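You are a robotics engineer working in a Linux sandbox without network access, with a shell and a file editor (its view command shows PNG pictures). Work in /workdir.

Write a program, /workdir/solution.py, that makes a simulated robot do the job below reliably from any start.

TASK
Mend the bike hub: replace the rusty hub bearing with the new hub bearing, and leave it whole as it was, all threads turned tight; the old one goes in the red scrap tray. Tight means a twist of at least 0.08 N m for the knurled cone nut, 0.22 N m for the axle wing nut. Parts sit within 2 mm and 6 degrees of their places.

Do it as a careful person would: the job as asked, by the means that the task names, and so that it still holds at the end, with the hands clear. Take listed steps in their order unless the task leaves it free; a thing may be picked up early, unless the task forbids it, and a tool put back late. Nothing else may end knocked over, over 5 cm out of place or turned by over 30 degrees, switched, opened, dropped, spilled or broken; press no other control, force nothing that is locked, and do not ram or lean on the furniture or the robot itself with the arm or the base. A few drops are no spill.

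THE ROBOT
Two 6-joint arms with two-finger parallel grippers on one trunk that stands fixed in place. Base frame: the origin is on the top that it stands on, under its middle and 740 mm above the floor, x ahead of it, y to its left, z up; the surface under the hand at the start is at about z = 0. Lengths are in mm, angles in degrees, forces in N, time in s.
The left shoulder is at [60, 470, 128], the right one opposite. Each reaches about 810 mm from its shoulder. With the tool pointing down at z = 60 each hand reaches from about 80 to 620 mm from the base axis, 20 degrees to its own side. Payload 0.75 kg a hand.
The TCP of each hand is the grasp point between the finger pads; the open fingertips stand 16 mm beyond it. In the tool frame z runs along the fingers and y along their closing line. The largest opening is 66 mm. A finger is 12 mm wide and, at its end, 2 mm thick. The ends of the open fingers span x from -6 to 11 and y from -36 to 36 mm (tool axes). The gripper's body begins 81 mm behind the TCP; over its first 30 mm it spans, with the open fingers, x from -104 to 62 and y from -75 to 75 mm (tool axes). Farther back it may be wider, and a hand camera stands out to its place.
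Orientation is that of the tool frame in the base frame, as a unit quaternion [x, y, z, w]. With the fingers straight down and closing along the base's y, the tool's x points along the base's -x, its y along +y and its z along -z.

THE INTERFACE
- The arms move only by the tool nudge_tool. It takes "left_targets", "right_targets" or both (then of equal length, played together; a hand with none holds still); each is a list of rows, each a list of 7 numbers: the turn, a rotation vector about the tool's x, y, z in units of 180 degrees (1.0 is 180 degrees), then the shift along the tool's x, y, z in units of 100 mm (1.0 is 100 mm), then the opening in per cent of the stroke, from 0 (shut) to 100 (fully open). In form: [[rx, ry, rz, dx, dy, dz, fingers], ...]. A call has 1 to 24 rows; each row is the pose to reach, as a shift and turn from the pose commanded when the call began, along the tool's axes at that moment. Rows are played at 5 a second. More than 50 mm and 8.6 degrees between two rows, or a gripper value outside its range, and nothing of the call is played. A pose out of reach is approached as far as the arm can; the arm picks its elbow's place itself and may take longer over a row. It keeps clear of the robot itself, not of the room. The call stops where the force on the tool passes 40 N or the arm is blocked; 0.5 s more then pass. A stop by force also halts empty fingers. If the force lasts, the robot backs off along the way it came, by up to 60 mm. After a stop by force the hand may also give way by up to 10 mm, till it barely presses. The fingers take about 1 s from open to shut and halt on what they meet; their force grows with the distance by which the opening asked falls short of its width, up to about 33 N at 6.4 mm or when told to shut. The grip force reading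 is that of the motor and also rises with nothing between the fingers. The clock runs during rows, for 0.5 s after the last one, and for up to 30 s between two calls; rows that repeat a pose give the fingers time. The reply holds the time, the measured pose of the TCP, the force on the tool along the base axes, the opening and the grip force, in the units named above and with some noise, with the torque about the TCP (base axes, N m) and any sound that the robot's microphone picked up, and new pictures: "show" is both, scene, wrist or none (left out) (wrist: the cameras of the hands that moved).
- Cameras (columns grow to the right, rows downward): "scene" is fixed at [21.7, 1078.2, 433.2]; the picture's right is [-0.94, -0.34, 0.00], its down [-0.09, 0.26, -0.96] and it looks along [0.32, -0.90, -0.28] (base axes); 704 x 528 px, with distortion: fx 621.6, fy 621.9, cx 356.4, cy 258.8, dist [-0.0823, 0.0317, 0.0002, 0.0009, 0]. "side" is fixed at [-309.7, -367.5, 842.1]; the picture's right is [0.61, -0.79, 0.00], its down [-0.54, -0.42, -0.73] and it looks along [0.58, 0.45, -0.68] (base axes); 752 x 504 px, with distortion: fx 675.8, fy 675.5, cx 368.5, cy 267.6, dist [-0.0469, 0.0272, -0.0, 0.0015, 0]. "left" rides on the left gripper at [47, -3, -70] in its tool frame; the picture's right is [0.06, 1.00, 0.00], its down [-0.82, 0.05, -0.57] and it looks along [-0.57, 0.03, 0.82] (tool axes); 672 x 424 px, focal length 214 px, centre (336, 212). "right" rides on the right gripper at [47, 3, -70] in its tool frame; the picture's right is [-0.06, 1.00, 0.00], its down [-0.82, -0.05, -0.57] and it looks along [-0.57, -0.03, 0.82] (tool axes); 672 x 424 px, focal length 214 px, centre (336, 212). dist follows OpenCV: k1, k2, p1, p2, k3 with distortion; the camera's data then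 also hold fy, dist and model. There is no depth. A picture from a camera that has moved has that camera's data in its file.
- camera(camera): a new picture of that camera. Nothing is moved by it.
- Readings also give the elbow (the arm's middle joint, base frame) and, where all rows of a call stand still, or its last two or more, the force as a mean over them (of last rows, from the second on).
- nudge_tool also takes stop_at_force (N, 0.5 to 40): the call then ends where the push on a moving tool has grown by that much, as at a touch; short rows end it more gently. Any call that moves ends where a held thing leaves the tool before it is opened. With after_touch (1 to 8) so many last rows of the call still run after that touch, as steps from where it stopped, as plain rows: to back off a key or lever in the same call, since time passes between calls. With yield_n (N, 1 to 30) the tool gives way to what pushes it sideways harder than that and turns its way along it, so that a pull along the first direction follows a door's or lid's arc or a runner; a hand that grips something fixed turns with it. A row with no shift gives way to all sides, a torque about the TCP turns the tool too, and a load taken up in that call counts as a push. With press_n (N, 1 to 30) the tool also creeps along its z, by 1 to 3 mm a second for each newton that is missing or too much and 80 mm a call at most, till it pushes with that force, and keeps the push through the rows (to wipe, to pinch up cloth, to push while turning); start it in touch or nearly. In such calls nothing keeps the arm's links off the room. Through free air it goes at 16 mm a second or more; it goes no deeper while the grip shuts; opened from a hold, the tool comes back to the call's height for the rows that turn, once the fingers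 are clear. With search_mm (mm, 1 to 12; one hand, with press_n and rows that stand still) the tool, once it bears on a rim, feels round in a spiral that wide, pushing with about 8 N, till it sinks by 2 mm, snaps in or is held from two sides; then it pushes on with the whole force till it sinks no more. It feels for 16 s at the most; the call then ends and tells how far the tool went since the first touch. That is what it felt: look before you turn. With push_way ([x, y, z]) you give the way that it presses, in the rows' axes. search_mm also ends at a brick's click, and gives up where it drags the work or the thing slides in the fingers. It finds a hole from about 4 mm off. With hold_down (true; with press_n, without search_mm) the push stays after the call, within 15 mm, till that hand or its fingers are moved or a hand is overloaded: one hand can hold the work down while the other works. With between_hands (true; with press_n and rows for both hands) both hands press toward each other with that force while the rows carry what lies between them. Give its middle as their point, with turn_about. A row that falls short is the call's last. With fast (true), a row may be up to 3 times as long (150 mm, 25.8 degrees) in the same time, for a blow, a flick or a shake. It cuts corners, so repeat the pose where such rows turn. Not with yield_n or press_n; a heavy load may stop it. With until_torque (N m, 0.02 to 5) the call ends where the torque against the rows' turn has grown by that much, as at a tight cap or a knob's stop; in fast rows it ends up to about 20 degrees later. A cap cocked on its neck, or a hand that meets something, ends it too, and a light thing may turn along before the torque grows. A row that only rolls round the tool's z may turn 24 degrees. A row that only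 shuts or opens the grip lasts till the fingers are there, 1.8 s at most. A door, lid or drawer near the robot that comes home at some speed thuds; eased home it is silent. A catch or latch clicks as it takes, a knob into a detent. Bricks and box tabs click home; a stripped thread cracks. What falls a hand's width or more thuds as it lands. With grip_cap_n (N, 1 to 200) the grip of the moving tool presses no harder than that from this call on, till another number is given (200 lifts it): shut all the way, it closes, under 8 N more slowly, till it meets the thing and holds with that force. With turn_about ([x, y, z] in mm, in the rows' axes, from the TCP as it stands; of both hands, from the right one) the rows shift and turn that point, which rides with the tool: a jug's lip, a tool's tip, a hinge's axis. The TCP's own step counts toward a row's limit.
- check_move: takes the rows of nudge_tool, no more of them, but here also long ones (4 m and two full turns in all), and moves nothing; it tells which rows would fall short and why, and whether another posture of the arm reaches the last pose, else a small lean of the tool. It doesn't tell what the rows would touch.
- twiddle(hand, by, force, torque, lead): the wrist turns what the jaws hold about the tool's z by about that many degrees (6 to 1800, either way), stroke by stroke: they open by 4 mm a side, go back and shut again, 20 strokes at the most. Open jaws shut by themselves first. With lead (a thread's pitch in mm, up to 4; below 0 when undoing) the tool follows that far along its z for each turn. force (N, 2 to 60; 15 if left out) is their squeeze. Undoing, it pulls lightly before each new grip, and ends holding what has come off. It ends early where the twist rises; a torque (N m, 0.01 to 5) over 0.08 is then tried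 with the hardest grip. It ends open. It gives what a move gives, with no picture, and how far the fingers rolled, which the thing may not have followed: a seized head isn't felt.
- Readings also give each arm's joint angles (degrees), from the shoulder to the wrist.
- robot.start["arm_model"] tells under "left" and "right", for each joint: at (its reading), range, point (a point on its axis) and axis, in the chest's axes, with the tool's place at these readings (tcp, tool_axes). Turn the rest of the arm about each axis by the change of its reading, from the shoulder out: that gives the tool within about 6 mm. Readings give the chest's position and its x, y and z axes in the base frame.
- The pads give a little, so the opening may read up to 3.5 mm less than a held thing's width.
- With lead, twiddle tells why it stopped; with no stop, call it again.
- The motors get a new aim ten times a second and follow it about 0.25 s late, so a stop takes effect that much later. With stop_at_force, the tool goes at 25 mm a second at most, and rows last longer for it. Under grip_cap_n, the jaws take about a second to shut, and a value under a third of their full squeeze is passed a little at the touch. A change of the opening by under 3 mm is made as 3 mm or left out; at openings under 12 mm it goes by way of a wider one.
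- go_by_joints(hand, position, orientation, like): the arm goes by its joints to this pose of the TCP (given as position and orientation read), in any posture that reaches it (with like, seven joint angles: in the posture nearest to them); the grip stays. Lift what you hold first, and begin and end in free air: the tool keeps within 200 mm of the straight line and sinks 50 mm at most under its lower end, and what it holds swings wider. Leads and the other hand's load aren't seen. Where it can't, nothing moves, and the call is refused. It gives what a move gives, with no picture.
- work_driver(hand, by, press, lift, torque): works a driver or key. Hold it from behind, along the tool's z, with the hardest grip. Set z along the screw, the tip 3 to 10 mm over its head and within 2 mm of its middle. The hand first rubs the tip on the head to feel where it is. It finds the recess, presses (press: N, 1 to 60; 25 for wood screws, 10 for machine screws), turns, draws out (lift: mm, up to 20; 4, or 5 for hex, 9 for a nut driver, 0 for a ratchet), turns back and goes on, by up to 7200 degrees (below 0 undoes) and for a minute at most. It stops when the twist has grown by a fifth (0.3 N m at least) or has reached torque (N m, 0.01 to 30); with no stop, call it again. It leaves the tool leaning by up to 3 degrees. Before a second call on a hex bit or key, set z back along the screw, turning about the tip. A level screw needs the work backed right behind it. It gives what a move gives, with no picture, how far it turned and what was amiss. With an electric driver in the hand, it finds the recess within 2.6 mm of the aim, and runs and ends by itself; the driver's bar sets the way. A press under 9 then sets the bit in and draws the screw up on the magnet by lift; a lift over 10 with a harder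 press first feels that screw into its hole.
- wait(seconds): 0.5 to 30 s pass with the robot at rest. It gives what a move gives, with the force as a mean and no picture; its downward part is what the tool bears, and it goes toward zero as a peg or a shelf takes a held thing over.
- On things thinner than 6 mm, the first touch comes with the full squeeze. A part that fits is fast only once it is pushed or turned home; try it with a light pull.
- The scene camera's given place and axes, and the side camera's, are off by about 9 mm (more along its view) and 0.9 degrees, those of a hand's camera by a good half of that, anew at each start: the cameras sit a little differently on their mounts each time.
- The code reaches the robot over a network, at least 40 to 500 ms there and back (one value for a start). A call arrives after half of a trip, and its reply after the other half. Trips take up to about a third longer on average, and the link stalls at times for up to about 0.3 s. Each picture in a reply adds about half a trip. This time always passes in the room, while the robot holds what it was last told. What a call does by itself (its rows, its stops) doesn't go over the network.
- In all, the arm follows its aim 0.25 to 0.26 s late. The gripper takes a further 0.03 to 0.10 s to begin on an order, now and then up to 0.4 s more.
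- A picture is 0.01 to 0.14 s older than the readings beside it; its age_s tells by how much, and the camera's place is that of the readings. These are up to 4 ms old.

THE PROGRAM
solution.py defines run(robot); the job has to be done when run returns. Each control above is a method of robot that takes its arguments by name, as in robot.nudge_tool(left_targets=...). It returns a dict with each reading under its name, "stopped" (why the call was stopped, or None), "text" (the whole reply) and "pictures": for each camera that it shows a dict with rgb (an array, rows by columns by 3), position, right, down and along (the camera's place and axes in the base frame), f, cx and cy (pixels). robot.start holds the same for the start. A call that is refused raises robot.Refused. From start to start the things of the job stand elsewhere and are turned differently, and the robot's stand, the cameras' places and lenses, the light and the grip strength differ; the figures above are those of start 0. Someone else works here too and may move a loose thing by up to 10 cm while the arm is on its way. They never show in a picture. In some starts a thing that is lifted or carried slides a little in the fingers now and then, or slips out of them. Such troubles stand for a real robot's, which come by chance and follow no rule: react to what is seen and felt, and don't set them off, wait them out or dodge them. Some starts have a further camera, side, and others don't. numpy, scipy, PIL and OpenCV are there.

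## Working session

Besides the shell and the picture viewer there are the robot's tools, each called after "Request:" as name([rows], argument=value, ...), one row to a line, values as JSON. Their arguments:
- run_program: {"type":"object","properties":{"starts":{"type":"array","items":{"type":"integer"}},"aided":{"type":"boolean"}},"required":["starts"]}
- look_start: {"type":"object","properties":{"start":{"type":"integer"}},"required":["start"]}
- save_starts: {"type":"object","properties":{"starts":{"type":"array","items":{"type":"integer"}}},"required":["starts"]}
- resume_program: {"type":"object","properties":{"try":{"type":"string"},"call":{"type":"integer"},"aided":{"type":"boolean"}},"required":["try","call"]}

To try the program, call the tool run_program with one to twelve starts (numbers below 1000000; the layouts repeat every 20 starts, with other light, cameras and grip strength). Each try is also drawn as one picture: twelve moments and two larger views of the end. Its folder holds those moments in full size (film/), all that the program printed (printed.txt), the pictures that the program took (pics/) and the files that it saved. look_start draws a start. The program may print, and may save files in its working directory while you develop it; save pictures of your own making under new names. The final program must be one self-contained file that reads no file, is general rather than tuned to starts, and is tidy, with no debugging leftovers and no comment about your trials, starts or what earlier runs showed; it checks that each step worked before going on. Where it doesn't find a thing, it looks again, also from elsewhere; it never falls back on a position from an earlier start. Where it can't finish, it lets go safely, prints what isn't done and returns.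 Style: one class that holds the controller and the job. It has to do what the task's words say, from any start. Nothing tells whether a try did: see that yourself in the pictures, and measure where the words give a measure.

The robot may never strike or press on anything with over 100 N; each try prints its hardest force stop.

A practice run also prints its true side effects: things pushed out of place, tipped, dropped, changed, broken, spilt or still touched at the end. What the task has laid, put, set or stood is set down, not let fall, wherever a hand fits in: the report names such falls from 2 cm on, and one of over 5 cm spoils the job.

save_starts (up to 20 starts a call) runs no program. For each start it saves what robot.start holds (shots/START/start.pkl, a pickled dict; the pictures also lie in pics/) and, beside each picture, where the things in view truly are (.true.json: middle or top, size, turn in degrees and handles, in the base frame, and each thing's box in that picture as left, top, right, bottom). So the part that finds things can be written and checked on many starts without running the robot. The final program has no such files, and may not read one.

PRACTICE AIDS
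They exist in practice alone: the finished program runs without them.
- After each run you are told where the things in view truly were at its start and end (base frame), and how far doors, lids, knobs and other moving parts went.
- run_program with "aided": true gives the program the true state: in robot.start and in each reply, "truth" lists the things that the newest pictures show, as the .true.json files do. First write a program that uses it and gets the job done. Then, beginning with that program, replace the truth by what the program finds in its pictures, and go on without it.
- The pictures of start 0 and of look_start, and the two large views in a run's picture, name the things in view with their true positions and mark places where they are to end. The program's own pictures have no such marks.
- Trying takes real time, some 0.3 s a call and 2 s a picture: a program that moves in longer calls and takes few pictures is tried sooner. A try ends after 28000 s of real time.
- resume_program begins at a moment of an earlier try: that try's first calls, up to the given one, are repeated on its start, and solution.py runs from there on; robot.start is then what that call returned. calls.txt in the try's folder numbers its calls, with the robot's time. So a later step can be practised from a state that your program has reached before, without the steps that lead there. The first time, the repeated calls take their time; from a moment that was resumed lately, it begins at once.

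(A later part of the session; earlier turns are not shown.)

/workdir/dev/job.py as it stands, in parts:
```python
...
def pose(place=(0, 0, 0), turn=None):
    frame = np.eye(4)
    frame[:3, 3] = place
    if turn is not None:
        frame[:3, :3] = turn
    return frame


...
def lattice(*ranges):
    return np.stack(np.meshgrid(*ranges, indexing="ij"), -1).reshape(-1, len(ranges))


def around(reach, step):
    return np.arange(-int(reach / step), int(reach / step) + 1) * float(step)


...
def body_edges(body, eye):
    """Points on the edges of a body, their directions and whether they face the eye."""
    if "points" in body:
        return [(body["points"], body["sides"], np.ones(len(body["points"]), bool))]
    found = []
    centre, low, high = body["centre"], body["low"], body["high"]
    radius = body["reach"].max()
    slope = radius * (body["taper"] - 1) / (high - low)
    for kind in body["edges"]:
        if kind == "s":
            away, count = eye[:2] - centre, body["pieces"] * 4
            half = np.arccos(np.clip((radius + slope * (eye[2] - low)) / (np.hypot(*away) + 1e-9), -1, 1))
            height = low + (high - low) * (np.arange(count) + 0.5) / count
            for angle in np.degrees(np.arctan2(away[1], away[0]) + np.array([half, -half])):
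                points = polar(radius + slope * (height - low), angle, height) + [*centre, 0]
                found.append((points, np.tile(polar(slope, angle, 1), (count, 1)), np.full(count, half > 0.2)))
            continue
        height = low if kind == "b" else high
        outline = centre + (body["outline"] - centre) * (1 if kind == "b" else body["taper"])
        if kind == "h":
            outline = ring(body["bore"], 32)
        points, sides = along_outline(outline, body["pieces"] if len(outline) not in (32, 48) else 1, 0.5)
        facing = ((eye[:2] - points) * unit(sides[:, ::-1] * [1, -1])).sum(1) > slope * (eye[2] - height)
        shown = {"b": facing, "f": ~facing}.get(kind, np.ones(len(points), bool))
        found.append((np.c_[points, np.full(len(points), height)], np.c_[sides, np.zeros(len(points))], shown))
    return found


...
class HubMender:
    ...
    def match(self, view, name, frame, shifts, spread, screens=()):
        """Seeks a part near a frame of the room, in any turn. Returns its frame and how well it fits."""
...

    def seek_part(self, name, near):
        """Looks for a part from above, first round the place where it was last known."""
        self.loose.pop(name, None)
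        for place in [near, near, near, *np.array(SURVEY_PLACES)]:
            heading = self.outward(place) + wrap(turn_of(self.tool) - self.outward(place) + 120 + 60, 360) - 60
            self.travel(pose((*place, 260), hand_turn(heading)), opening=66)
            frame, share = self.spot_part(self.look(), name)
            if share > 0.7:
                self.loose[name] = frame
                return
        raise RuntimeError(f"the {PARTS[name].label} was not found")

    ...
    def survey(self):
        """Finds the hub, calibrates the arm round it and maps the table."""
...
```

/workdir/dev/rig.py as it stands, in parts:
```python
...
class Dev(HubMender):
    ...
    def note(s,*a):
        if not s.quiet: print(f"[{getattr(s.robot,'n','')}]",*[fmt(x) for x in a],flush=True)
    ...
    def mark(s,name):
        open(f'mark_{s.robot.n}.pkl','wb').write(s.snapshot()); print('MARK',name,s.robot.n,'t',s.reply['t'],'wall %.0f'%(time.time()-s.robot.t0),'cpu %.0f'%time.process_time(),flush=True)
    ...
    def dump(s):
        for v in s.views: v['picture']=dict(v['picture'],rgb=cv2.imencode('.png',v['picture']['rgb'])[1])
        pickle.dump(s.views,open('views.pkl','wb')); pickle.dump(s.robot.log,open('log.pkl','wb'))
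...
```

View /workdir/tmp/a.png

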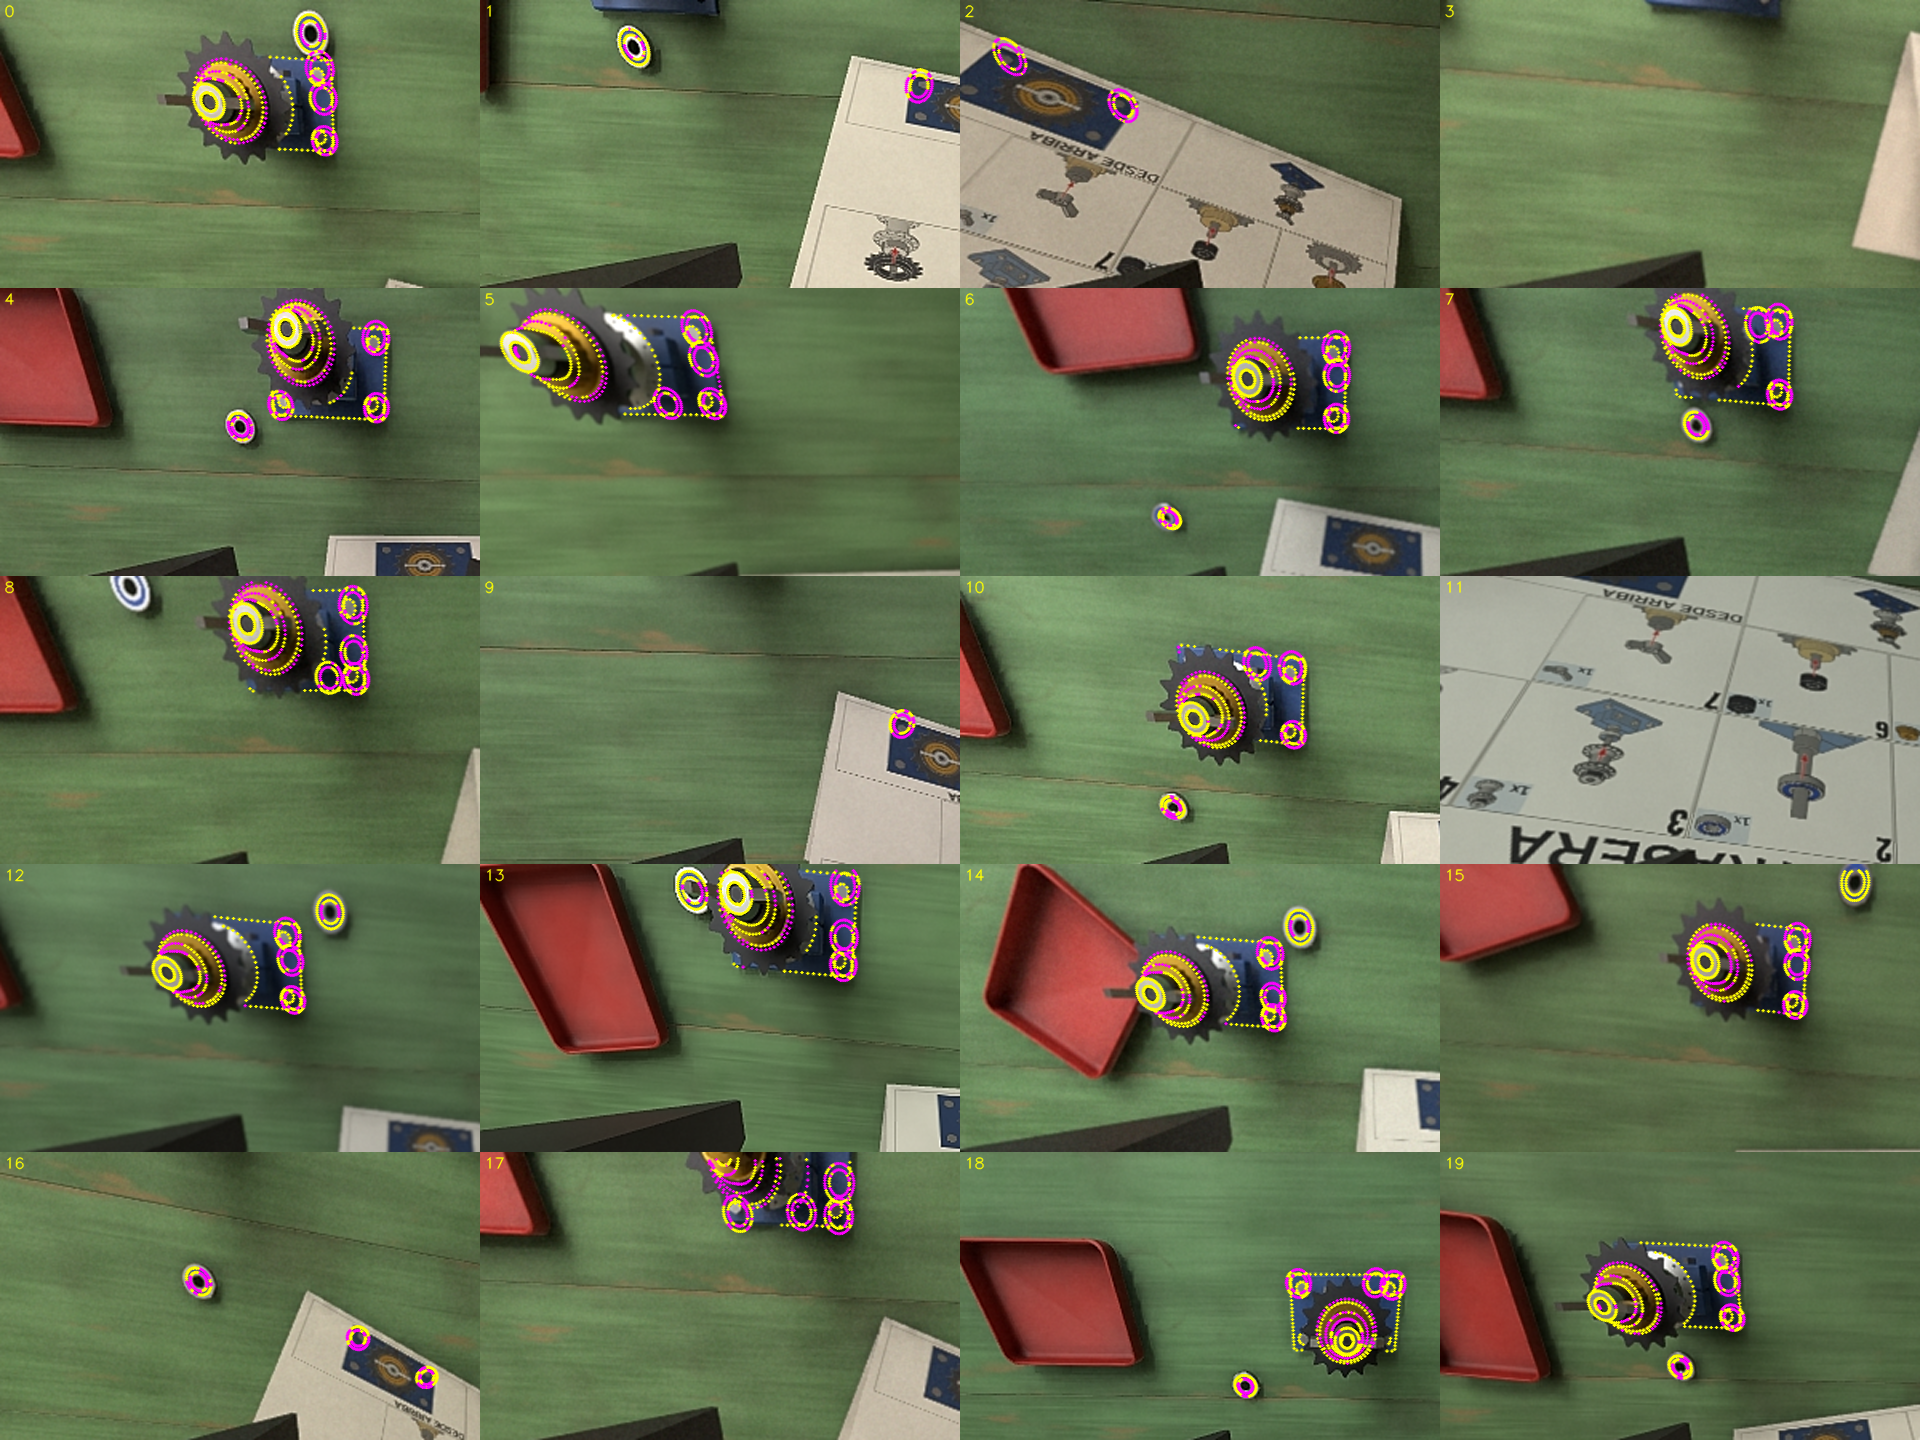

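```bash
cd /workdir && python3 - <<'E'
s=open('dev/job.py').read()
old=s[s.index("        found = []\n        while len(found) < 4"):s.index("    def seek_part")]
new='''        found = []
        while len(found) < 4 and len(score) and score.max() > 1.2:
            place, colour_score = places[score.argmax()], score.max()
            score[np.linalg.norm(places - place, axis=1) < 18] = 0
            frame, share = self.match(view, name, pose(place), lattice(around(5, 1), around(5, 1), [0]), (2, 2, 0.5, 0.3, 0.3))
            self.note("spot", place, colour_score, share)
            found.append((frame, (colour_score + share) / 3))
        return max(found, key=lambda match: match[1], default=(None, 0))

'''
s=s.replace(old,new)
open('dev/job.py','w').write(s)
E
cat > solution.py <<'E'
import sys; sys.path.insert(0,'/workdir/dev')
from rig import *
def run(robot):
    c=Dev(robot)
    try:
        c.survey(); c.mark('surveyed'); print(c.state, np.sqrt(np.diag(c.cover)), c.loose, c.tray)
        print(c.robot.camera(camera='left').keys())
        print(c.robot.check_move(left_targets=[[0,0,0,0,0,1,100],[0,0,0,9,0,1,100]])['text'])
    except Exception: traceback.print_exc(file=sys.stdout)
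    finally: c.dump()
E
```

```text
(no output)
```

Request:
run_program(starts=[2,3,5,6,9,11,13,14,16,17,18,19])

```text
start 2: the program ran to its end; ended at 28 s after 14 calls; force stops 0; side effects: none; picture: runs/027_start2/film.png
truly, at the start (base frame, mm): new hub bearing middle [96.0, -90.0, 5.0], turned 58.0 degrees; flanged hub shell middle [110.0, 50.0, 93.0], turned -90.0 degrees; three-lug sprocket middle [110.0, 50.0, 123.0], turned -90.0 degrees; axle spacer middle [110.0, 50.0, 150.0], turned -90.0 degrees; knurled cone nut middle [110.0, 50.0, 137.0], turned -90.0 degrees; axle wing nut middle [110.0, 50.0, 166.0], turned -90.0 degrees; scrap top [105.0, -240.0, 4.0], turned -90.0 degrees; bike hub leaflet middle [366.0, 323.0, 133.0], turned -107.0 degrees; chain oil bottle middle [530.0, -490.0, 80.0], turned -106.0 degrees; axle grease tin middle [550.0, -370.0, 40.0], turned -107.0 degrees
truly, at the end (base frame, mm): new hub bearing middle [96.0, -90.0, 5.0], turned 58.0 degrees; flanged hub shell middle [110.0, 50.0, 93.0], turned -90.0 degrees; three-lug sprocket middle [110.0, 50.0, 123.0], turned -90.0 degrees; axle spacer middle [110.0, 50.0, 150.0], turned -90.0 degrees; knurled cone nut middle [110.0, 50.0, 137.0], turned -90.0 degrees; axle wing nut middle [110.0, 50.0, 166.0], turned -90.0 degrees; scrap top [105.0, -240.0, 4.0], turned -90.0 degrees; chain oil bottle middle [530.0, -490.0, 80.0], turned -106.0 degrees; axle grease tin middle [550.0, -370.0, 40.0], turned -107.0 degrees; red scrap tray middle [105.0, -240.0, 13.0], turned -90.0 degrees; bike hub leaflet middle [366.0, 323.0, 133.0], turned -107.0 degrees
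ch new [82.19 51.66  0.06] -0.00 [ 0.22 -2.47  0.06  0.01  0.    0.  ] 0.33 0.88
[12] spot [81.97 59.13  0.  ] 1.33 0.33
[12] match new [82.91 13.73  0.03] -0.00 [ 0.94 -1.39  0.03  0.    0.    0.  ] 0.38 0.54
[12] spot [81.97 20.13  0.  ] 1.25 0.38
[12] match new [81.08 76.85  0.  ] 0.00 [-0.89 -0.28  0.    0.   -0.01  0.  ] 0.39 0.79
[12] spot [81.97 77.13  0.  ] 1.25 0.39
[12] match new [122.67  60.39   0.01] 0.00 [-0.3   0.26  0.01  0.   -0.01 -0.  ] 0.45 0.88
[12] spot [126.97  62.13   0.  ] 1.25 0.45
[12] match new [ 94.87 -92.03  -0.17] -0.00 [ 0.82  2.43 -0.17  0.01  0.02  0.  ] 0.55 0.83
[12] spot [ 93.05 -89.46   0.  ] 2.00 0.55
[12] match new [83.48 87.01  0.  ] 0.00 [ 0.43 -2.53  0.    0.   -0.01  0.  ] 0.42 0.83
[12] spot [84.05 90.54  0.  ] 1.50 0.42
[12] match new [133.68   4.97  -0.13] 0.00 [ 2.63 -0.57 -0.13  0.02 -0.01  0.  ] 0.35 0.79
[12] spot [126.05   9.54   0.  ] 1.50 0.35
[12] match new [95.43 99.13  0.06] 0.00 [-1.62 -0.41  0.06  0.   -0.   -0.  ] 0.30 0.67
[12] spot [102.05  96.54   0.  ] 1.33 0.30
[12] match new [ 93.41 -89.26  -0.  ] 0.00 [-0.22 -0.3  -0.    0.   -0.    0.  ] 0.51 1.00
[12] spot [ 91.63 -91.96   0.  ] 2.00 0.51
[12] match new [133.22   4.63  -0.04] -0.00 [ 0.59  0.59 -0.04  0.    0.    0.  ] 0.29 0.67
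[12] spot [127.63   7.04   0.  ] 1.50 0.29
[12] match new [134.19  97.95  -0.04] 0.00 [ 0.56 -0.1  -0.04 -0.    0.    0.  ] 0.34 0.50
[12] spot [130.63  97.04   0.  ] 1.50 0.34
[12] match new [134.11  22.01  -0.01] 0.00 [-0.53 -1.04 -0.01  0.   -0.    0.  ] 0.39 0.83
[12] spot [133.63  25.04   0.  ] 1.33 0.39
MARK surveyed 12 t 26.5 wall 25 cpu 2
[  0.77   0.41   0.08  -1.77   0.15  -0.4    0.    -0.01   0.06   0.55   0.1    0.     0.56   0.19  11.84  -0.07   0.21   0.26  -0.    -0.     1.91  -0.09  -0.24  -0.   107.46  51.54  -0.2    0.66  -0.13   0.28   0.06
  -0.    -0.01] [1.21 0.6  1.02 0.14 0.27 0.23 0.01 0.07 0.24 0.39 0.5  0.01 0.14 0.11 0.06 0.08 0.08 0.03 0.1  0.1  2.08 0.25 0.15 0.01 8.86 2.38 1.22 0.47 0.48 0.63 0.11 0.11 0.14] {'new': array([[  1.  ,   0.  ,   0.  ,  93.21],
       [ -0.  ,   1.  ,   0.  , -89.08],
       [  0.  ,   0.  ,   1.  ,   0.02],
       [  0.  ,   0.  ,   0.  ,   1.  ]])} [[   0.   -1.    0.  102.]
 [   1.    0.    0. -236.]
 [   0.    0.    1.    0.]
 [   0.    0.    0.    1.]]
dict_keys(['stopped', 'text', 'taken', 'pictures'])
left hand would fall short: row 2 (row 2: the arm is stretched; short by 671.0 mm and 0.0 degrees; no clear posture reaches the last pose from here)

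start 3: the program ran to its end; ended at 26 s after 14 calls; force stops 0; side effects: none; picture: runs/027_start3/film.png
truly, at the start (base frame, mm): new hub bearing middle [65.0, 60.0, 5.0], turned 47.0 degrees; flanged hub shell middle [160.0, 100.0, 93.0], turned -90.0 degrees; three-lug sprocket middle [160.0, 100.0, 123.0], turned -90.0 degrees; axle spacer middle [160.0, 100.0, 150.0], turned -90.0 degrees; knurled cone nut middle [160.0, 100.0, 137.0], turned -90.0 degrees; axle wing nut middle [160.0, 100.0, 166.0], turned -90.0 degrees; scrap top [155.0, -190.0, 4.0], turned -90.0 degrees; bike hub leaflet middle [320.0, 463.0, 133.0], turned -98.0 degrees; chain oil bottle middle [580.0, -440.0, 80.0], turned -106.0 degrees; axle grease tin middle [600.0, -320.0, 40.0], turned -107.0 degrees; red scrap tray middle [155.0, -190.0, 13.0], turned -90.0 degrees
truly, at the end (base frame, mm): new hub bearing middle [65.0, 60.0, 5.0], turned 47.0 degrees; flanged hub shell middle [160.0, 100.0, 93.0], turned -90.0 degrees; three-lug sprocket middle [160.0, 100.0, 123.0], turned -90.0 degrees; axle spacer middle [160.0, 100.0, 150.0], turned -90.0 degrees; knurled cone nut middle [160.0, 100.0, 137.0], turned -90.0 degrees; axle wing nut middle [160.0, 100.0, 166.0], turned -90.0 degrees; scrap top [155.0, -190.0, 4.0], turned -90.0 degrees; chain oil bottle middle [580.0, -440.0, 80.0], turned -106.0 degrees; red scrap tray middle [155.0, -190.0, 13.0], turned -90.0 degrees; axle grease tin middle [600.0, -320.0, 40.0], turned -107.0 degrees
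atch new [62.44 62.05  0.1 ] 0.00 [-1.01 -1.57  0.1   0.01 -0.01 -0.  ] 0.64 0.71
[12] spot [58.45 58.62  0.  ] 2.00 0.64
[12] match new [130.31  89.82   0.06] 0.00 [ 0.86 -1.81  0.06 -0.    0.    0.  ] 0.34 0.83
[12] spot [130.45  94.62   0.  ] 1.33 0.34
[12] match new [181.39 146.38  -0.08] -0.00 [-0.05  1.76 -0.08  0.    0.01  0.  ] 0.40 0.46
[12] spot [178.45 139.62   0.  ] 1.33 0.40
[12] match new [128.91 108.54  -0.01] -0.00 [-0.54 -0.08 -0.01 -0.   -0.    0.  ] 0.33 0.88
[12] spot [130.45 112.62   0.  ] 1.25 0.33
[12] match new [131.3  147.49  -0.15] 0.00 [ 1.91  2.06 -0.15  0.   -0.01  0.  ] 0.49 0.67
[12] spot [133.39 144.43   0.  ] 1.58 0.49
[12] match new [181.89  54.48  -0.19] 0.00 [ 1.5   2.05 -0.19  0.02 -0.02  0.  ] 0.35 0.71
[12] spot [175.39  57.43   0.  ] 1.50 0.35
[12] match new [145.12 143.8    0.04] 0.00 [-1.27 -1.64  0.04  0.01 -0.    0.  ] 0.31 0.92
[12] spot [151.39 144.43   0.  ] 1.42 0.31
[12] match new [181.21  67.92   0.08] 0.00 [-2.19 -2.51  0.08  0.01 -0.01  0.  ] 0.38 0.88
[12] spot [181.39  75.43   0.  ] 1.42 0.38
[12] match new [53.72 57.84 -0.01] 0.00 [ 0.47 -1.97 -0.01  0.   -0.01  0.  ] 0.57 0.33
[12] spot [58.25 59.82  0.  ] 2.00 0.00
[12] match new [179.5   51.19  -0.04] -0.00 [ 2.25 -0.63 -0.04  0.01  0.01  0.  ] 0.31 0.75
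[12] spot [172.25  56.82   0.  ] 1.50 0.31
[12] match new [180.81 145.12  -0.02] 0.00 [ 0.56  2.31 -0.02 -0.01  0.    0.  ] 0.31 0.62
[12] spot [175.25 137.82   0.  ] 1.50 0.31
[12] match new [149.28  50.35  -0.02] 0.00 [ 0.03 -0.46 -0.02  0.01 -0.    0.  ] 0.29 0.67
[12] spot [154.25  53.82   0.  ] 1.25 0.29
MARK surveyed 12 t 24.5 wall 21 cpu 2
[ -0.44   0.38  -0.44   0.7    1.43   0.34   0.     0.04   0.21   0.46   0.34  -0.    -2.19   3.61   1.48  -0.2    0.39  -0.27   0.    -0.     2.03  -0.04  -0.52   0.   154.72  98.47  -0.03   0.65  -0.25   0.22   0.05
  -0.08  -0.01] [1.2  0.6  1.03 0.14 0.27 0.24 0.01 0.08 0.25 0.42 0.5  0.01 0.17 0.14 0.07 0.09 0.09 0.03 0.1  0.1  2.08 0.24 0.15 0.01 7.79 2.97 1.2  0.48 0.47 0.64 0.12 0.11 0.14] {'new': array([[ 1.  , -0.  ,  0.  , 62.44],
       [ 0.  ,  1.  ,  0.  , 62.05],
       [ 0.  ,  0.  ,  1.  ,  0.1 ],
       [ 0.  ,  0.  ,  0.  ,  1.  ]])} [[   0.   -1.    0.  152.]
 [   1.    0.    0. -188.]
 [   0.    0.    1.    0.]
 [   0.    0.    0.    1.]]
dict_keys(['stopped', 'text', 'taken', 'pictures'])
left hand would fall short: row 2 (row 2: the arm is stretched; short by 638.0 mm and 0.0 degrees; no clear posture reaches the last pose from here)

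start 5: the program ran to its end; ended at 31 s after 14 calls; force stops 0; side effects: none; picture: runs/027_start5/film.png
truly, at the start (base frame, mm): new hub bearing middle [176.0, 149.0, 5.0], turned -136.0 degrees; flanged hub shell middle [260.0, 200.0, 93.0], turned -90.0 degrees; three-lug sprocket middle [260.0, 200.0, 123.0], turned -90.0 degrees; axle spacer middle [260.0, 200.0, 150.0], turned -90.0 degrees; knurled cone nut middle [260.0, 200.0, 137.0], turned -90.0 degrees; axle wing nut middle [260.0, 200.0, 166.0], turned -90.0 degrees; scrap top [212.0, -24.0, 4.0], turned -42.0 degrees; bike hub leaflet middle [560.0, 450.0, 133.0], turned -90.0 degrees
truly, at the end (base frame, mm): new hub bearing middle [176.0, 149.0, 5.0], turned -136.0 degrees; flanged hub shell middle [260.0, 200.0, 93.0], turned -90.0 degrees; three-lug sprocket middle [260.0, 200.0, 123.0], turned -90.0 degrees; axle spacer middle [260.0, 200.0, 150.0], turned -90.0 degrees; knurled cone nut middle [260.0, 200.0, 137.0], turned -90.0 degrees; axle wing nut middle [260.0, 200.0, 166.0], turned -90.0 degrees; scrap top [212.0, -24.0, 4.0], turned -42.0 degrees; red scrap tray middle [212.0, -24.0, 13.0], turned -42.0 degrees; bike hub leaflet middle [560.0, 450.0, 133.0], turned -90.0 degrees
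7 -0.03  0.01  0.    0.  ] 0.93 1.00
[12] spot [173.24 150.65   0.  ] 2.00 0.93
[12] match new [231.68 157.77  -0.07] -0.00 [-0.56  0.12 -0.07  0.02  0.    0.  ] 0.26 0.62
[12] spot [236.24 162.65   0.  ] 1.50 0.26
[12] match new [283.48 251.25  -0.16] -0.00 [-1.75  2.6  -0.16  0.    0.01  0.  ] 0.26 0.42
[12] spot [281.24 243.65   0.  ] 1.50 0.26
[12] match new [234.77 175.55   0.18] -0.00 [ 0.53 -3.1   0.18 -0.01 -0.01 -0.  ] 0.33 1.00
[12] spot [233.24 183.65   0.  ] 1.42 0.33
[12] match new [231.56 238.66  -0.03] -0.00 [-0.64  0.5  -0.03 -0.   -0.02  0.  ] 0.30 0.62
[12] spot [234.21 242.17   0.  ] 1.50 0.30
[12] match new [283.18 172.4    0.07] 0.00 [-1.03 -1.77  0.07  0.01 -0.    0.  ] 0.39 0.88
[12] spot [282.21 179.17   0.  ] 1.42 0.39
[12] match new [285.39 205.02  -0.01] -0.00 [ 0.18 -0.15 -0.01 -0.   -0.    0.  ] 0.33 0.79
[12] spot [282.21 200.17   0.  ] 1.42 0.33
[12] match new [281.91 157.57  -0.03] 0.00 [ 0.7  -0.59 -0.03  0.04 -0.   -0.  ] 0.42 0.71
[12] spot [282.21 161.17   0.  ] 1.42 0.42
[12] match new [178.24 146.57  -0.02] 0.00 [ 0.1   0.72 -0.02 -0.01  0.    0.  ] 0.51 0.67
[12] spot [173.14 150.85   0.  ] 2.00 0.51
[12] match new [285.42 157.51  -0.04] -0.00 [ 0.28 -0.34 -0.04  0.01  0.    0.  ] 0.36 0.54
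[12] spot [284.14 159.85   0.  ] 1.58 0.36
[12] match new [229.73 248.85  -0.03] -0.00 [-0.41 -0.   -0.03 -0.01 -0.01  0.  ] 0.47 0.67
[12] spot [233.14 243.85   0.  ] 1.50 0.47
[12] match new [282.46 250.58  -0.03] 0.00 [ 2.32  1.73 -0.03 -0.01  0.01  0.  ] 0.36 0.71
[12] spot [275.14 243.85   0.  ] 1.50 0.36
MARK surveyed 12 t 28.8 wall 23 cpu 2
[  0.34   0.11  -0.19  -2.9    0.61  -2.74   0.     0.03   0.24   0.59   0.4   -0.     1.03  -1.57  -5.91  -0.19   0.86  -0.03  -0.    -0.     0.95   0.22  -0.43   0.   257.65 203.38   0.71   0.53   0.19   0.22  -0.01
  -0.07   0.01] [1.13 0.53 1.01 0.13 0.28 0.25 0.01 0.09 0.25 0.45 0.51 0.01 0.2  0.15 0.08 0.09 0.1  0.04 0.1  0.1  1.92 0.21 0.18 0.01 5.45 4.09 1.19 0.48 0.48 0.63 0.12 0.11 0.14] {'new': array([[  1.  ,   0.  ,   0.  , 174.93],
       [ -0.  ,   1.  ,   0.  , 152.02],
       [  0.  ,   0.  ,   1.  ,  -0.03],
       [  0.  ,   0.  ,   0.  ,   1.  ]])} [[ -0.71  -0.71   0.   213.  ]
 [  0.71  -0.71   0.   -19.  ]
 [  0.     0.     1.     0.  ]
 [  0.     0.     0.     1.  ]]
dict_keys(['stopped', 'text', 'taken', 'pictures'])
left hand would fall short: row 2 (row 2: the arm is stretched; short by 555.0 mm and 0.0 degrees; no clear posture reaches the last pose from here)

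start 6: the program ran to its end; ended at 10 s after 5 calls; force stops 0; side effects: none; picture: runs/027_start6/film.png
truly, at the start (base frame, mm): new hub bearing middle [333.0, -95.0, 5.0], turned 159.0 degrees; flanged hub shell middle [210.0, 50.0, 93.0], turned -90.0 degrees; three-lug sprocket middle [210.0, 50.0, 123.0], turned -90.0 degrees; axle spacer middle [210.0, 50.0, 150.0], turned -90.0 degrees; knurled cone nut middle [210.0, 50.0, 137.0], turned -90.0 degrees; axle wing nut middle [210.0, 50.0, 166.0], turned -90.0 degrees; scrap top [143.0, -97.0, 4.0], turned -84.0 degrees; bike hub leaflet middle [442.0, 224.0, 133.0], turned -100.0 degrees; red scrap tray middle [143.0, -97.0, 13.0], turned -84.0 degrees
truly, at the end (base frame, mm): new hub bearing middle [333.0, -95.0, 5.0], turned 159.0 degrees; flanged hub shell middle [210.0, 50.0, 93.0], turned -90.0 degrees; three-lug sprocket middle [210.0, 50.0, 123.0], turned -90.0 degrees; axle spacer middle [210.0, 50.0, 150.0], turned -90.0 degrees; knurled cone nut middle [210.0, 50.0, 137.0], turned -90.0 degrees; axle wing nut middle [210.0, 50.0, 166.0], turned -90.0 degrees; scrap top [143.0, -97.0, 4.0], turned -84.0 degrees; bike hub leaflet middle [442.0, 224.0, 133.0], turned -100.0 degrees; chain oil bottle middle [630.0, -490.0, 80.0], turned -106.0 degrees
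[0] calibrate [-2.61  1.13 -1.07 -0.05 -0.2   0.22] 0.97
[3] calibrate [ 0.01  0.01 -0.03  0.01 -0.07  0.01] 0.98
[3] calibrate [-2.06 -0.33  8.76 -6.58 -4.15 -3.01] 0.51
[3] calibrate [ 13.27 -48.13 -18.96   1.95  -4.78   4.78] 0.44
[3] calibrate [ 17.16 -10.41  -9.14   0.67  -0.2    2.66] 0.39
[5] calibrate [ 0.    0.03 -0.01  0.03 -0.06  0.03] 0.98
[5] calibrate [-2.81 28.02 12.29 -2.37 -3.27  4.25] 0.47
[5] calibrate [ 3.76 18.87 36.74 -2.36  3.05  2.06] 0.26
[5] calibrate [ -0.51 -13.62  -6.35   0.26  -1.07   0.29] 0.34
Traceback (most recent call last):
  File "solution.py", line 6, in run
    c.survey(); c.mark('surveyed'); print(c.state, np.sqrt(np.diag(c.cover)), c.loose, c.tray)
    ~~~~~~~~^^
  File "/workdir/dev/job.py", line 1269, in survey
    views, seen = [self.find_hub()], 0
                   ~~~~~~~~~~~~~^^
  File "/workdir/dev/job.py", line 820, in find_hub
    self.travel(pose((*place, SURVEY_HEIGHT), hand_turn(self.outward(np.array(place)))), opening=66)
    ~~~~~~~~~~~^^^^^^^^^^^^^^^^^^^^^^^^^^^^^^^^^^^^^^^^^^^^^^^^^^^^^^^^^^^^^^^^^^^^^^^^^^^^^^^^^^^^^
  File "/workdir/dev/job.py", line 589, in travel
    raise RuntimeError("a pose is out of reach")
RuntimeError: a pose is out of reach

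start 9: the program ran to its end; ended at 27 s after 14 calls; force stops 0; side effects: none; picture: runs/027_start9/film.png
truly, at the start (base frame, mm): new hub bearing middle [109.0, 130.0, 5.0], turned 117.0 degrees; flanged hub shell middle [160.0, 100.0, 93.0], turned -90.0 degrees; three-lug sprocket middle [160.0, 100.0, 123.0], turned -90.0 degrees; axle spacer middle [160.0, 100.0, 150.0], turned -90.0 degrees; knurled cone nut middle [160.0, 100.0, 137.0], turned -90.0 degrees; axle wing nut middle [160.0, 100.0, 166.0], turned -90.0 degrees; scrap top [155.0, -190.0, 4.0], turned -90.0 degrees; bike hub leaflet middle [422.0, 381.0, 133.0], turned -104.0 degrees; chain oil bottle middle [580.0, -440.0, 80.0], turned -106.0 degrees; axle grease tin middle [600.0, -320.0, 40.0], turned -107.0 degrees; red scrap tray middle [155.0, -190.0, 13.0], turned -90.0 degrees
truly, at the end (base frame, mm): new hub bearing middle [109.0, 130.0, 5.0], turned 117.0 degrees; flanged hub shell middle [160.0, 100.0, 93.0], turned -90.0 degrees; three-lug sprocket middle [160.0, 100.0, 123.0], turned -90.0 degrees; axle spacer middle [160.0, 100.0, 150.0], turned -90.0 degrees; knurled cone nut middle [160.0, 100.0, 137.0], turned -90.0 degrees; axle wing nut middle [160.0, 100.0, 166.0], turned -90.0 degrees; scrap top [155.0, -190.0, 4.0], turned -90.0 degrees; chain oil bottle middle [580.0, -440.0, 80.0], turned -106.0 degrees; red scrap tray middle [155.0, -190.0, 13.0], turned -90.0 degrees; bike hub leaflet middle [422.0, 381.0, 133.0], turned -104.0 degrees; axle grease tin middle [600.0, -320.0, 40.0], turned -107.0 degrees
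-0.00 [-1.18 -1.77 -0.07  0.01  0.   -0.  ] 0.44 0.88
[12] spot [143.92 151.3    0.  ] 1.42 0.44
[12] match new [114.77 137.73   0.07] 0.00 [ 0.75  0.26  0.07 -0.02  0.   -0.  ] 1.00 1.00
[12] spot [116.02 136.47   0.  ] 1.58 1.00
[12] match new [192.43 154.96  -0.11] -0.00 [ 0.42  1.49 -0.11  0.02  0.01  0.  ] 0.38 0.50
[12] spot [188.02 148.47   0.  ] 1.50 0.38
[12] match new [141.1   94.34   0.04] 0.00 [ 1.08 -1.13  0.04  0.   -0.    0.  ] 0.30 0.83
[12] spot [140.02  97.47   0.  ] 1.33 0.30
[12] match new [137.65 135.51  -0.01] -0.00 [ 0.63  1.04 -0.01 -0.01 -0.   -0.  ] 0.36 0.83
[12] spot [140.02 130.47   0.  ] 1.25 0.36
[12] match new [114.35 137.37  -0.02] 0.00 [ 0.12 -0.09 -0.02  0.   -0.    0.  ] 0.65 1.00
[12] spot [115.24 136.46   0.  ] 1.50 0.65
[12] match new [187.08  64.41  -0.03] -0.00 [-0.15  1.95 -0.03 -0.01 -0.    0.  ] 0.35 1.00
[12] spot [184.24  64.46   0.  ] 1.50 0.35
[12] match new [137.05 151.82   0.05] -0.00 [-2.19 -1.64  0.05 -0.   -0.02  0.  ] 0.31 0.71
[12] spot [142.24 151.46   0.  ] 1.42 0.31
[12] match new [155.03 154.24   0.01] 0.00 [-0.21 -1.21  0.01  0.   -0.01  0.  ] 0.26 0.83
[12] spot [160.24 151.46   0.  ] 1.42 0.26
[12] match new [190.24  58.61  -0.05] -0.00 [ 2.16  0.14 -0.05  0.    0.01  0.  ] 0.33 0.71
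[12] spot [183.08  62.47   0.  ] 1.50 0.33
[12] match new [180.68 152.17   0.01] -0.00 [-2.41  0.7   0.01 -0.01 -0.01  0.  ] 0.42 0.71
[12] spot [183.08 146.47   0.  ] 1.50 0.42
[12] match new [111.42 136.08  -0.07] 0.00 [ 2.34 -0.4  -0.07  0.   -0.    0.  ] 0.51 0.62
[12] spot [111.08 137.47   0.  ] 1.25 0.51
MARK surveyed 12 t 25.8 wall 24 cpu 2
[  1.62   0.39  -0.46  -4.8   -1.93  -2.44   0.     0.01   0.17   1.24   0.54  -0.    -0.46   1.9   -6.95  -0.59   0.23  -0.43  -0.     0.     1.26  -0.03  -0.39   0.   164.73 106.12  -0.01   1.07   0.12  -0.16   0.07
   0.02  -0.  ] [1.07 0.61 1.04 0.14 0.27 0.25 0.01 0.08 0.25 0.43 0.51 0.01 0.19 0.15 0.09 0.1  0.1  0.04 0.1  0.1  2.09 0.24 0.16 0.01 6.91 2.91 1.08 0.48 0.48 0.64 0.12 0.12 0.14] {'new': array([[  1.  ,   0.  ,   0.  , 114.82],
       [ -0.  ,   1.  ,   0.  , 137.43],
       [  0.  ,   0.  ,   1.  ,   0.02],
       [  0.  ,   0.  ,   0.  ,   1.  ]])} [[   0.   -1.    0.  160.]
 [   1.    0.    0. -180.]
 [   0.    0.    1.    0.]
 [   0.    0.    0.    1.]]
dict_keys(['stopped', 'text', 'taken', 'pictures'])
left hand would fall short: row 2 (row 2: the arm is stretched; short by 594.0 mm and 0.0 degrees; no clear posture reaches the last pose from here)

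start 11: the program ran to its end; ended at 30 s after 14 calls; force stops 0; side effects: none; picture: runs/027_start11/film.png
truly, at the start (base frame, mm): new hub bearing middle [185.0, 236.0, 5.0], turned -177.0 degrees; flanged hub shell middle [160.0, 150.0, 93.0], turned -90.0 degrees; three-lug sprocket middle [160.0, 150.0, 123.0], turned -90.0 degrees; axle spacer middle [160.0, 150.0, 150.0], turned -90.0 degrees; knurled cone nut middle [160.0, 150.0, 137.0], turned -90.0 degrees; axle wing nut middle [160.0, 150.0, 166.0], turned -90.0 degrees; scrap top [187.0, -24.0, 4.0], turned 84.0 degrees; bike hub leaflet middle [339.0, 347.0, 133.0], turned -94.0 degrees; chain oil bottle middle [580.0, -390.0, 80.0], turned -106.0 degrees
truly, at the end (base frame, mm): new hub bearing middle [185.0, 236.0, 5.0], turned -177.0 degrees; flanged hub shell middle [160.0, 150.0, 93.0], turned -90.0 degrees; three-lug sprocket middle [160.0, 150.0, 123.0], turned -90.0 degrees; axle spacer middle [160.0, 150.0, 150.0], turned -90.0 degrees; knurled cone nut middle [160.0, 150.0, 137.0], turned -90.0 degrees; axle wing nut middle [160.0, 150.0, 166.0], turned -90.0 degrees; scrap top [187.0, -24.0, 4.0], turned 84.0 degrees; bike hub leaflet middle [339.0, 347.0, 133.0], turned -94.0 degrees; red scrap tray middle [187.0, -24.0, 13.0], turned 84.0 degrees; chain oil bottle middle [580.0, -390.0, 80.0], turned -106.0 degrees
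1.86 -0.09 -0.01  0.    0.  ] 0.30 0.62
[12] spot [183.13 192.89   0.  ] 1.33 0.30
[12] match new [136.51 143.87  -0.03] 0.00 [ 0.38 -0.02 -0.03 -0.    0.01  0.  ] 0.35 0.83
[12] spot [135.13 147.89   0.  ] 1.25 0.35
[12] match new [135.39 162.42   0.01] -0.00 [-0.74 -0.47  0.01 -0.   -0.    0.  ] 0.38 0.83
[12] spot [138.13 165.89   0.  ] 1.25 0.38
[12] match new [176.09 159.79   0.02] 0.00 [ 0.95 -0.1   0.02 -0.    0.   -0.  ] 0.46 0.75
[12] spot [180.13 162.89   0.  ] 1.25 0.46
[12] match new [138.25 200.35  -0.17] 0.00 [ 2.12  1.88 -0.17  0.01 -0.02  0.  ] 0.36 0.62
[12] spot [140.13 193.47   0.  ] 1.50 0.36
[12] match new [183.54 109.05  -0.05] -0.00 [ 0.41  1.59 -0.05 -0.01 -0.   -0.  ] 0.33 1.00
[12] spot [179.13 109.47   0.  ] 1.50 0.33
[12] match new [166.71 197.18   0.  ] 0.00 [-0.42 -1.28  0.    0.   -0.    0.  ] 0.24 1.00
[12] spot [164.13 199.47   0.  ] 1.33 0.24
[12] match new [173.58 149.34   0.01] 0.00 [-0.55 -0.13  0.01  0.   -0.01 -0.  ] 0.34 0.88
[12] spot [179.13 154.47   0.  ] 1.33 0.34
[12] match new [186.97 237.63   0.04] -0.00 [-0.03  0.37  0.04  0.01  0.   -0.  ] 1.00 1.00
[12] spot [185.   235.26   0.  ] 2.00 1.00
[12] match new [186.71 104.7   -0.05] -0.00 [ 2.71  0.44 -0.05  0.    0.01  0.  ] 0.33 0.71
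[12] spot [179.   109.26   0.  ] 1.50 0.33
[12] match new [186.29 198.54  -0.03] 0.00 [ 2.29  0.28 -0.03 -0.    0.01  0.  ] 0.38 0.75
[12] spot [179.   196.26   0.  ] 1.50 0.38
[12] match new [186.46 121.95  -0.01] 0.00 [-0.55 -0.32 -0.01  0.   -0.    0.  ] 0.39 0.96
[12] spot [185.   127.26   0.  ] 1.25 0.39
MARK surveyed 12 t 28.2 wall 24 cpu 2
[  0.69   0.1    0.26  -0.62  -1.54   0.81   0.    -0.07   0.09   1.22   0.38   0.    -1.74  -1.98   5.39  -0.38   0.2    0.15  -0.     0.     2.41  -0.1   -0.3   -0.   160.44 151.89  -0.81   1.04  -0.32  -0.12   0.04
  -0.05  -0.01] [1.24 0.55 1.   0.14 0.27 0.25 0.01 0.09 0.25 0.44 0.5  0.01 0.17 0.13 0.07 0.09 0.1  0.03 0.1  0.1  2.09 0.23 0.15 0.01 6.99 2.99 1.27 0.48 0.46 0.62 0.12 0.11 0.14] {'new': array([[  1.  ,  -0.  ,   0.  , 188.71],
       [  0.  ,   1.  ,   0.  , 235.96],
       [  0.  ,   0.  ,   1.  ,   0.02],
       [  0.  ,   0.  ,   0.  ,   1.  ]])} [[  0.13  -0.99   0.   186.65]
 [  0.99   0.13   0.   -21.15]
 [  0.     0.     1.     0.  ]
 [  0.     0.     0.     1.  ]]
dict_keys(['stopped', 'text', 'taken', 'pictures'])
left hand would fall short: row 2 (row 2: the arm is stretched; short by 575.0 mm and 0.0 degrees; no clear posture reaches the last pose from here)

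start 13: the program ran to its end; ended at 25 s after 14 calls; force stops 0; side effects: none; picture: runs/027_start13/film.png
truly, at the start (base frame, mm): new hub bearing middle [195.0, 68.0, 5.0], turned 75.0 degrees; flanged hub shell middle [210.0, 150.0, 93.0], turned -90.0 degrees; three-lug sprocket middle [210.0, 150.0, 123.0], turned -90.0 degrees; axle spacer middle [210.0, 150.0, 150.0], turned -90.0 degrees; knurled cone nut middle [210.0, 150.0, 137.0], turned -90.0 degrees; axle wing nut middle [210.0, 150.0, 166.0], turned -90.0 degrees; scrap top [257.0, -42.0, 4.0], turned -172.0 degrees; bike hub leaflet middle [432.0, 463.0, 133.0], turned -89.0 degrees; red scrap tray middle [257.0, -42.0, 13.0], turned -172.0 degrees; chain oil bottle middle [630.0, -390.0, 80.0], turned -106.0 degrees
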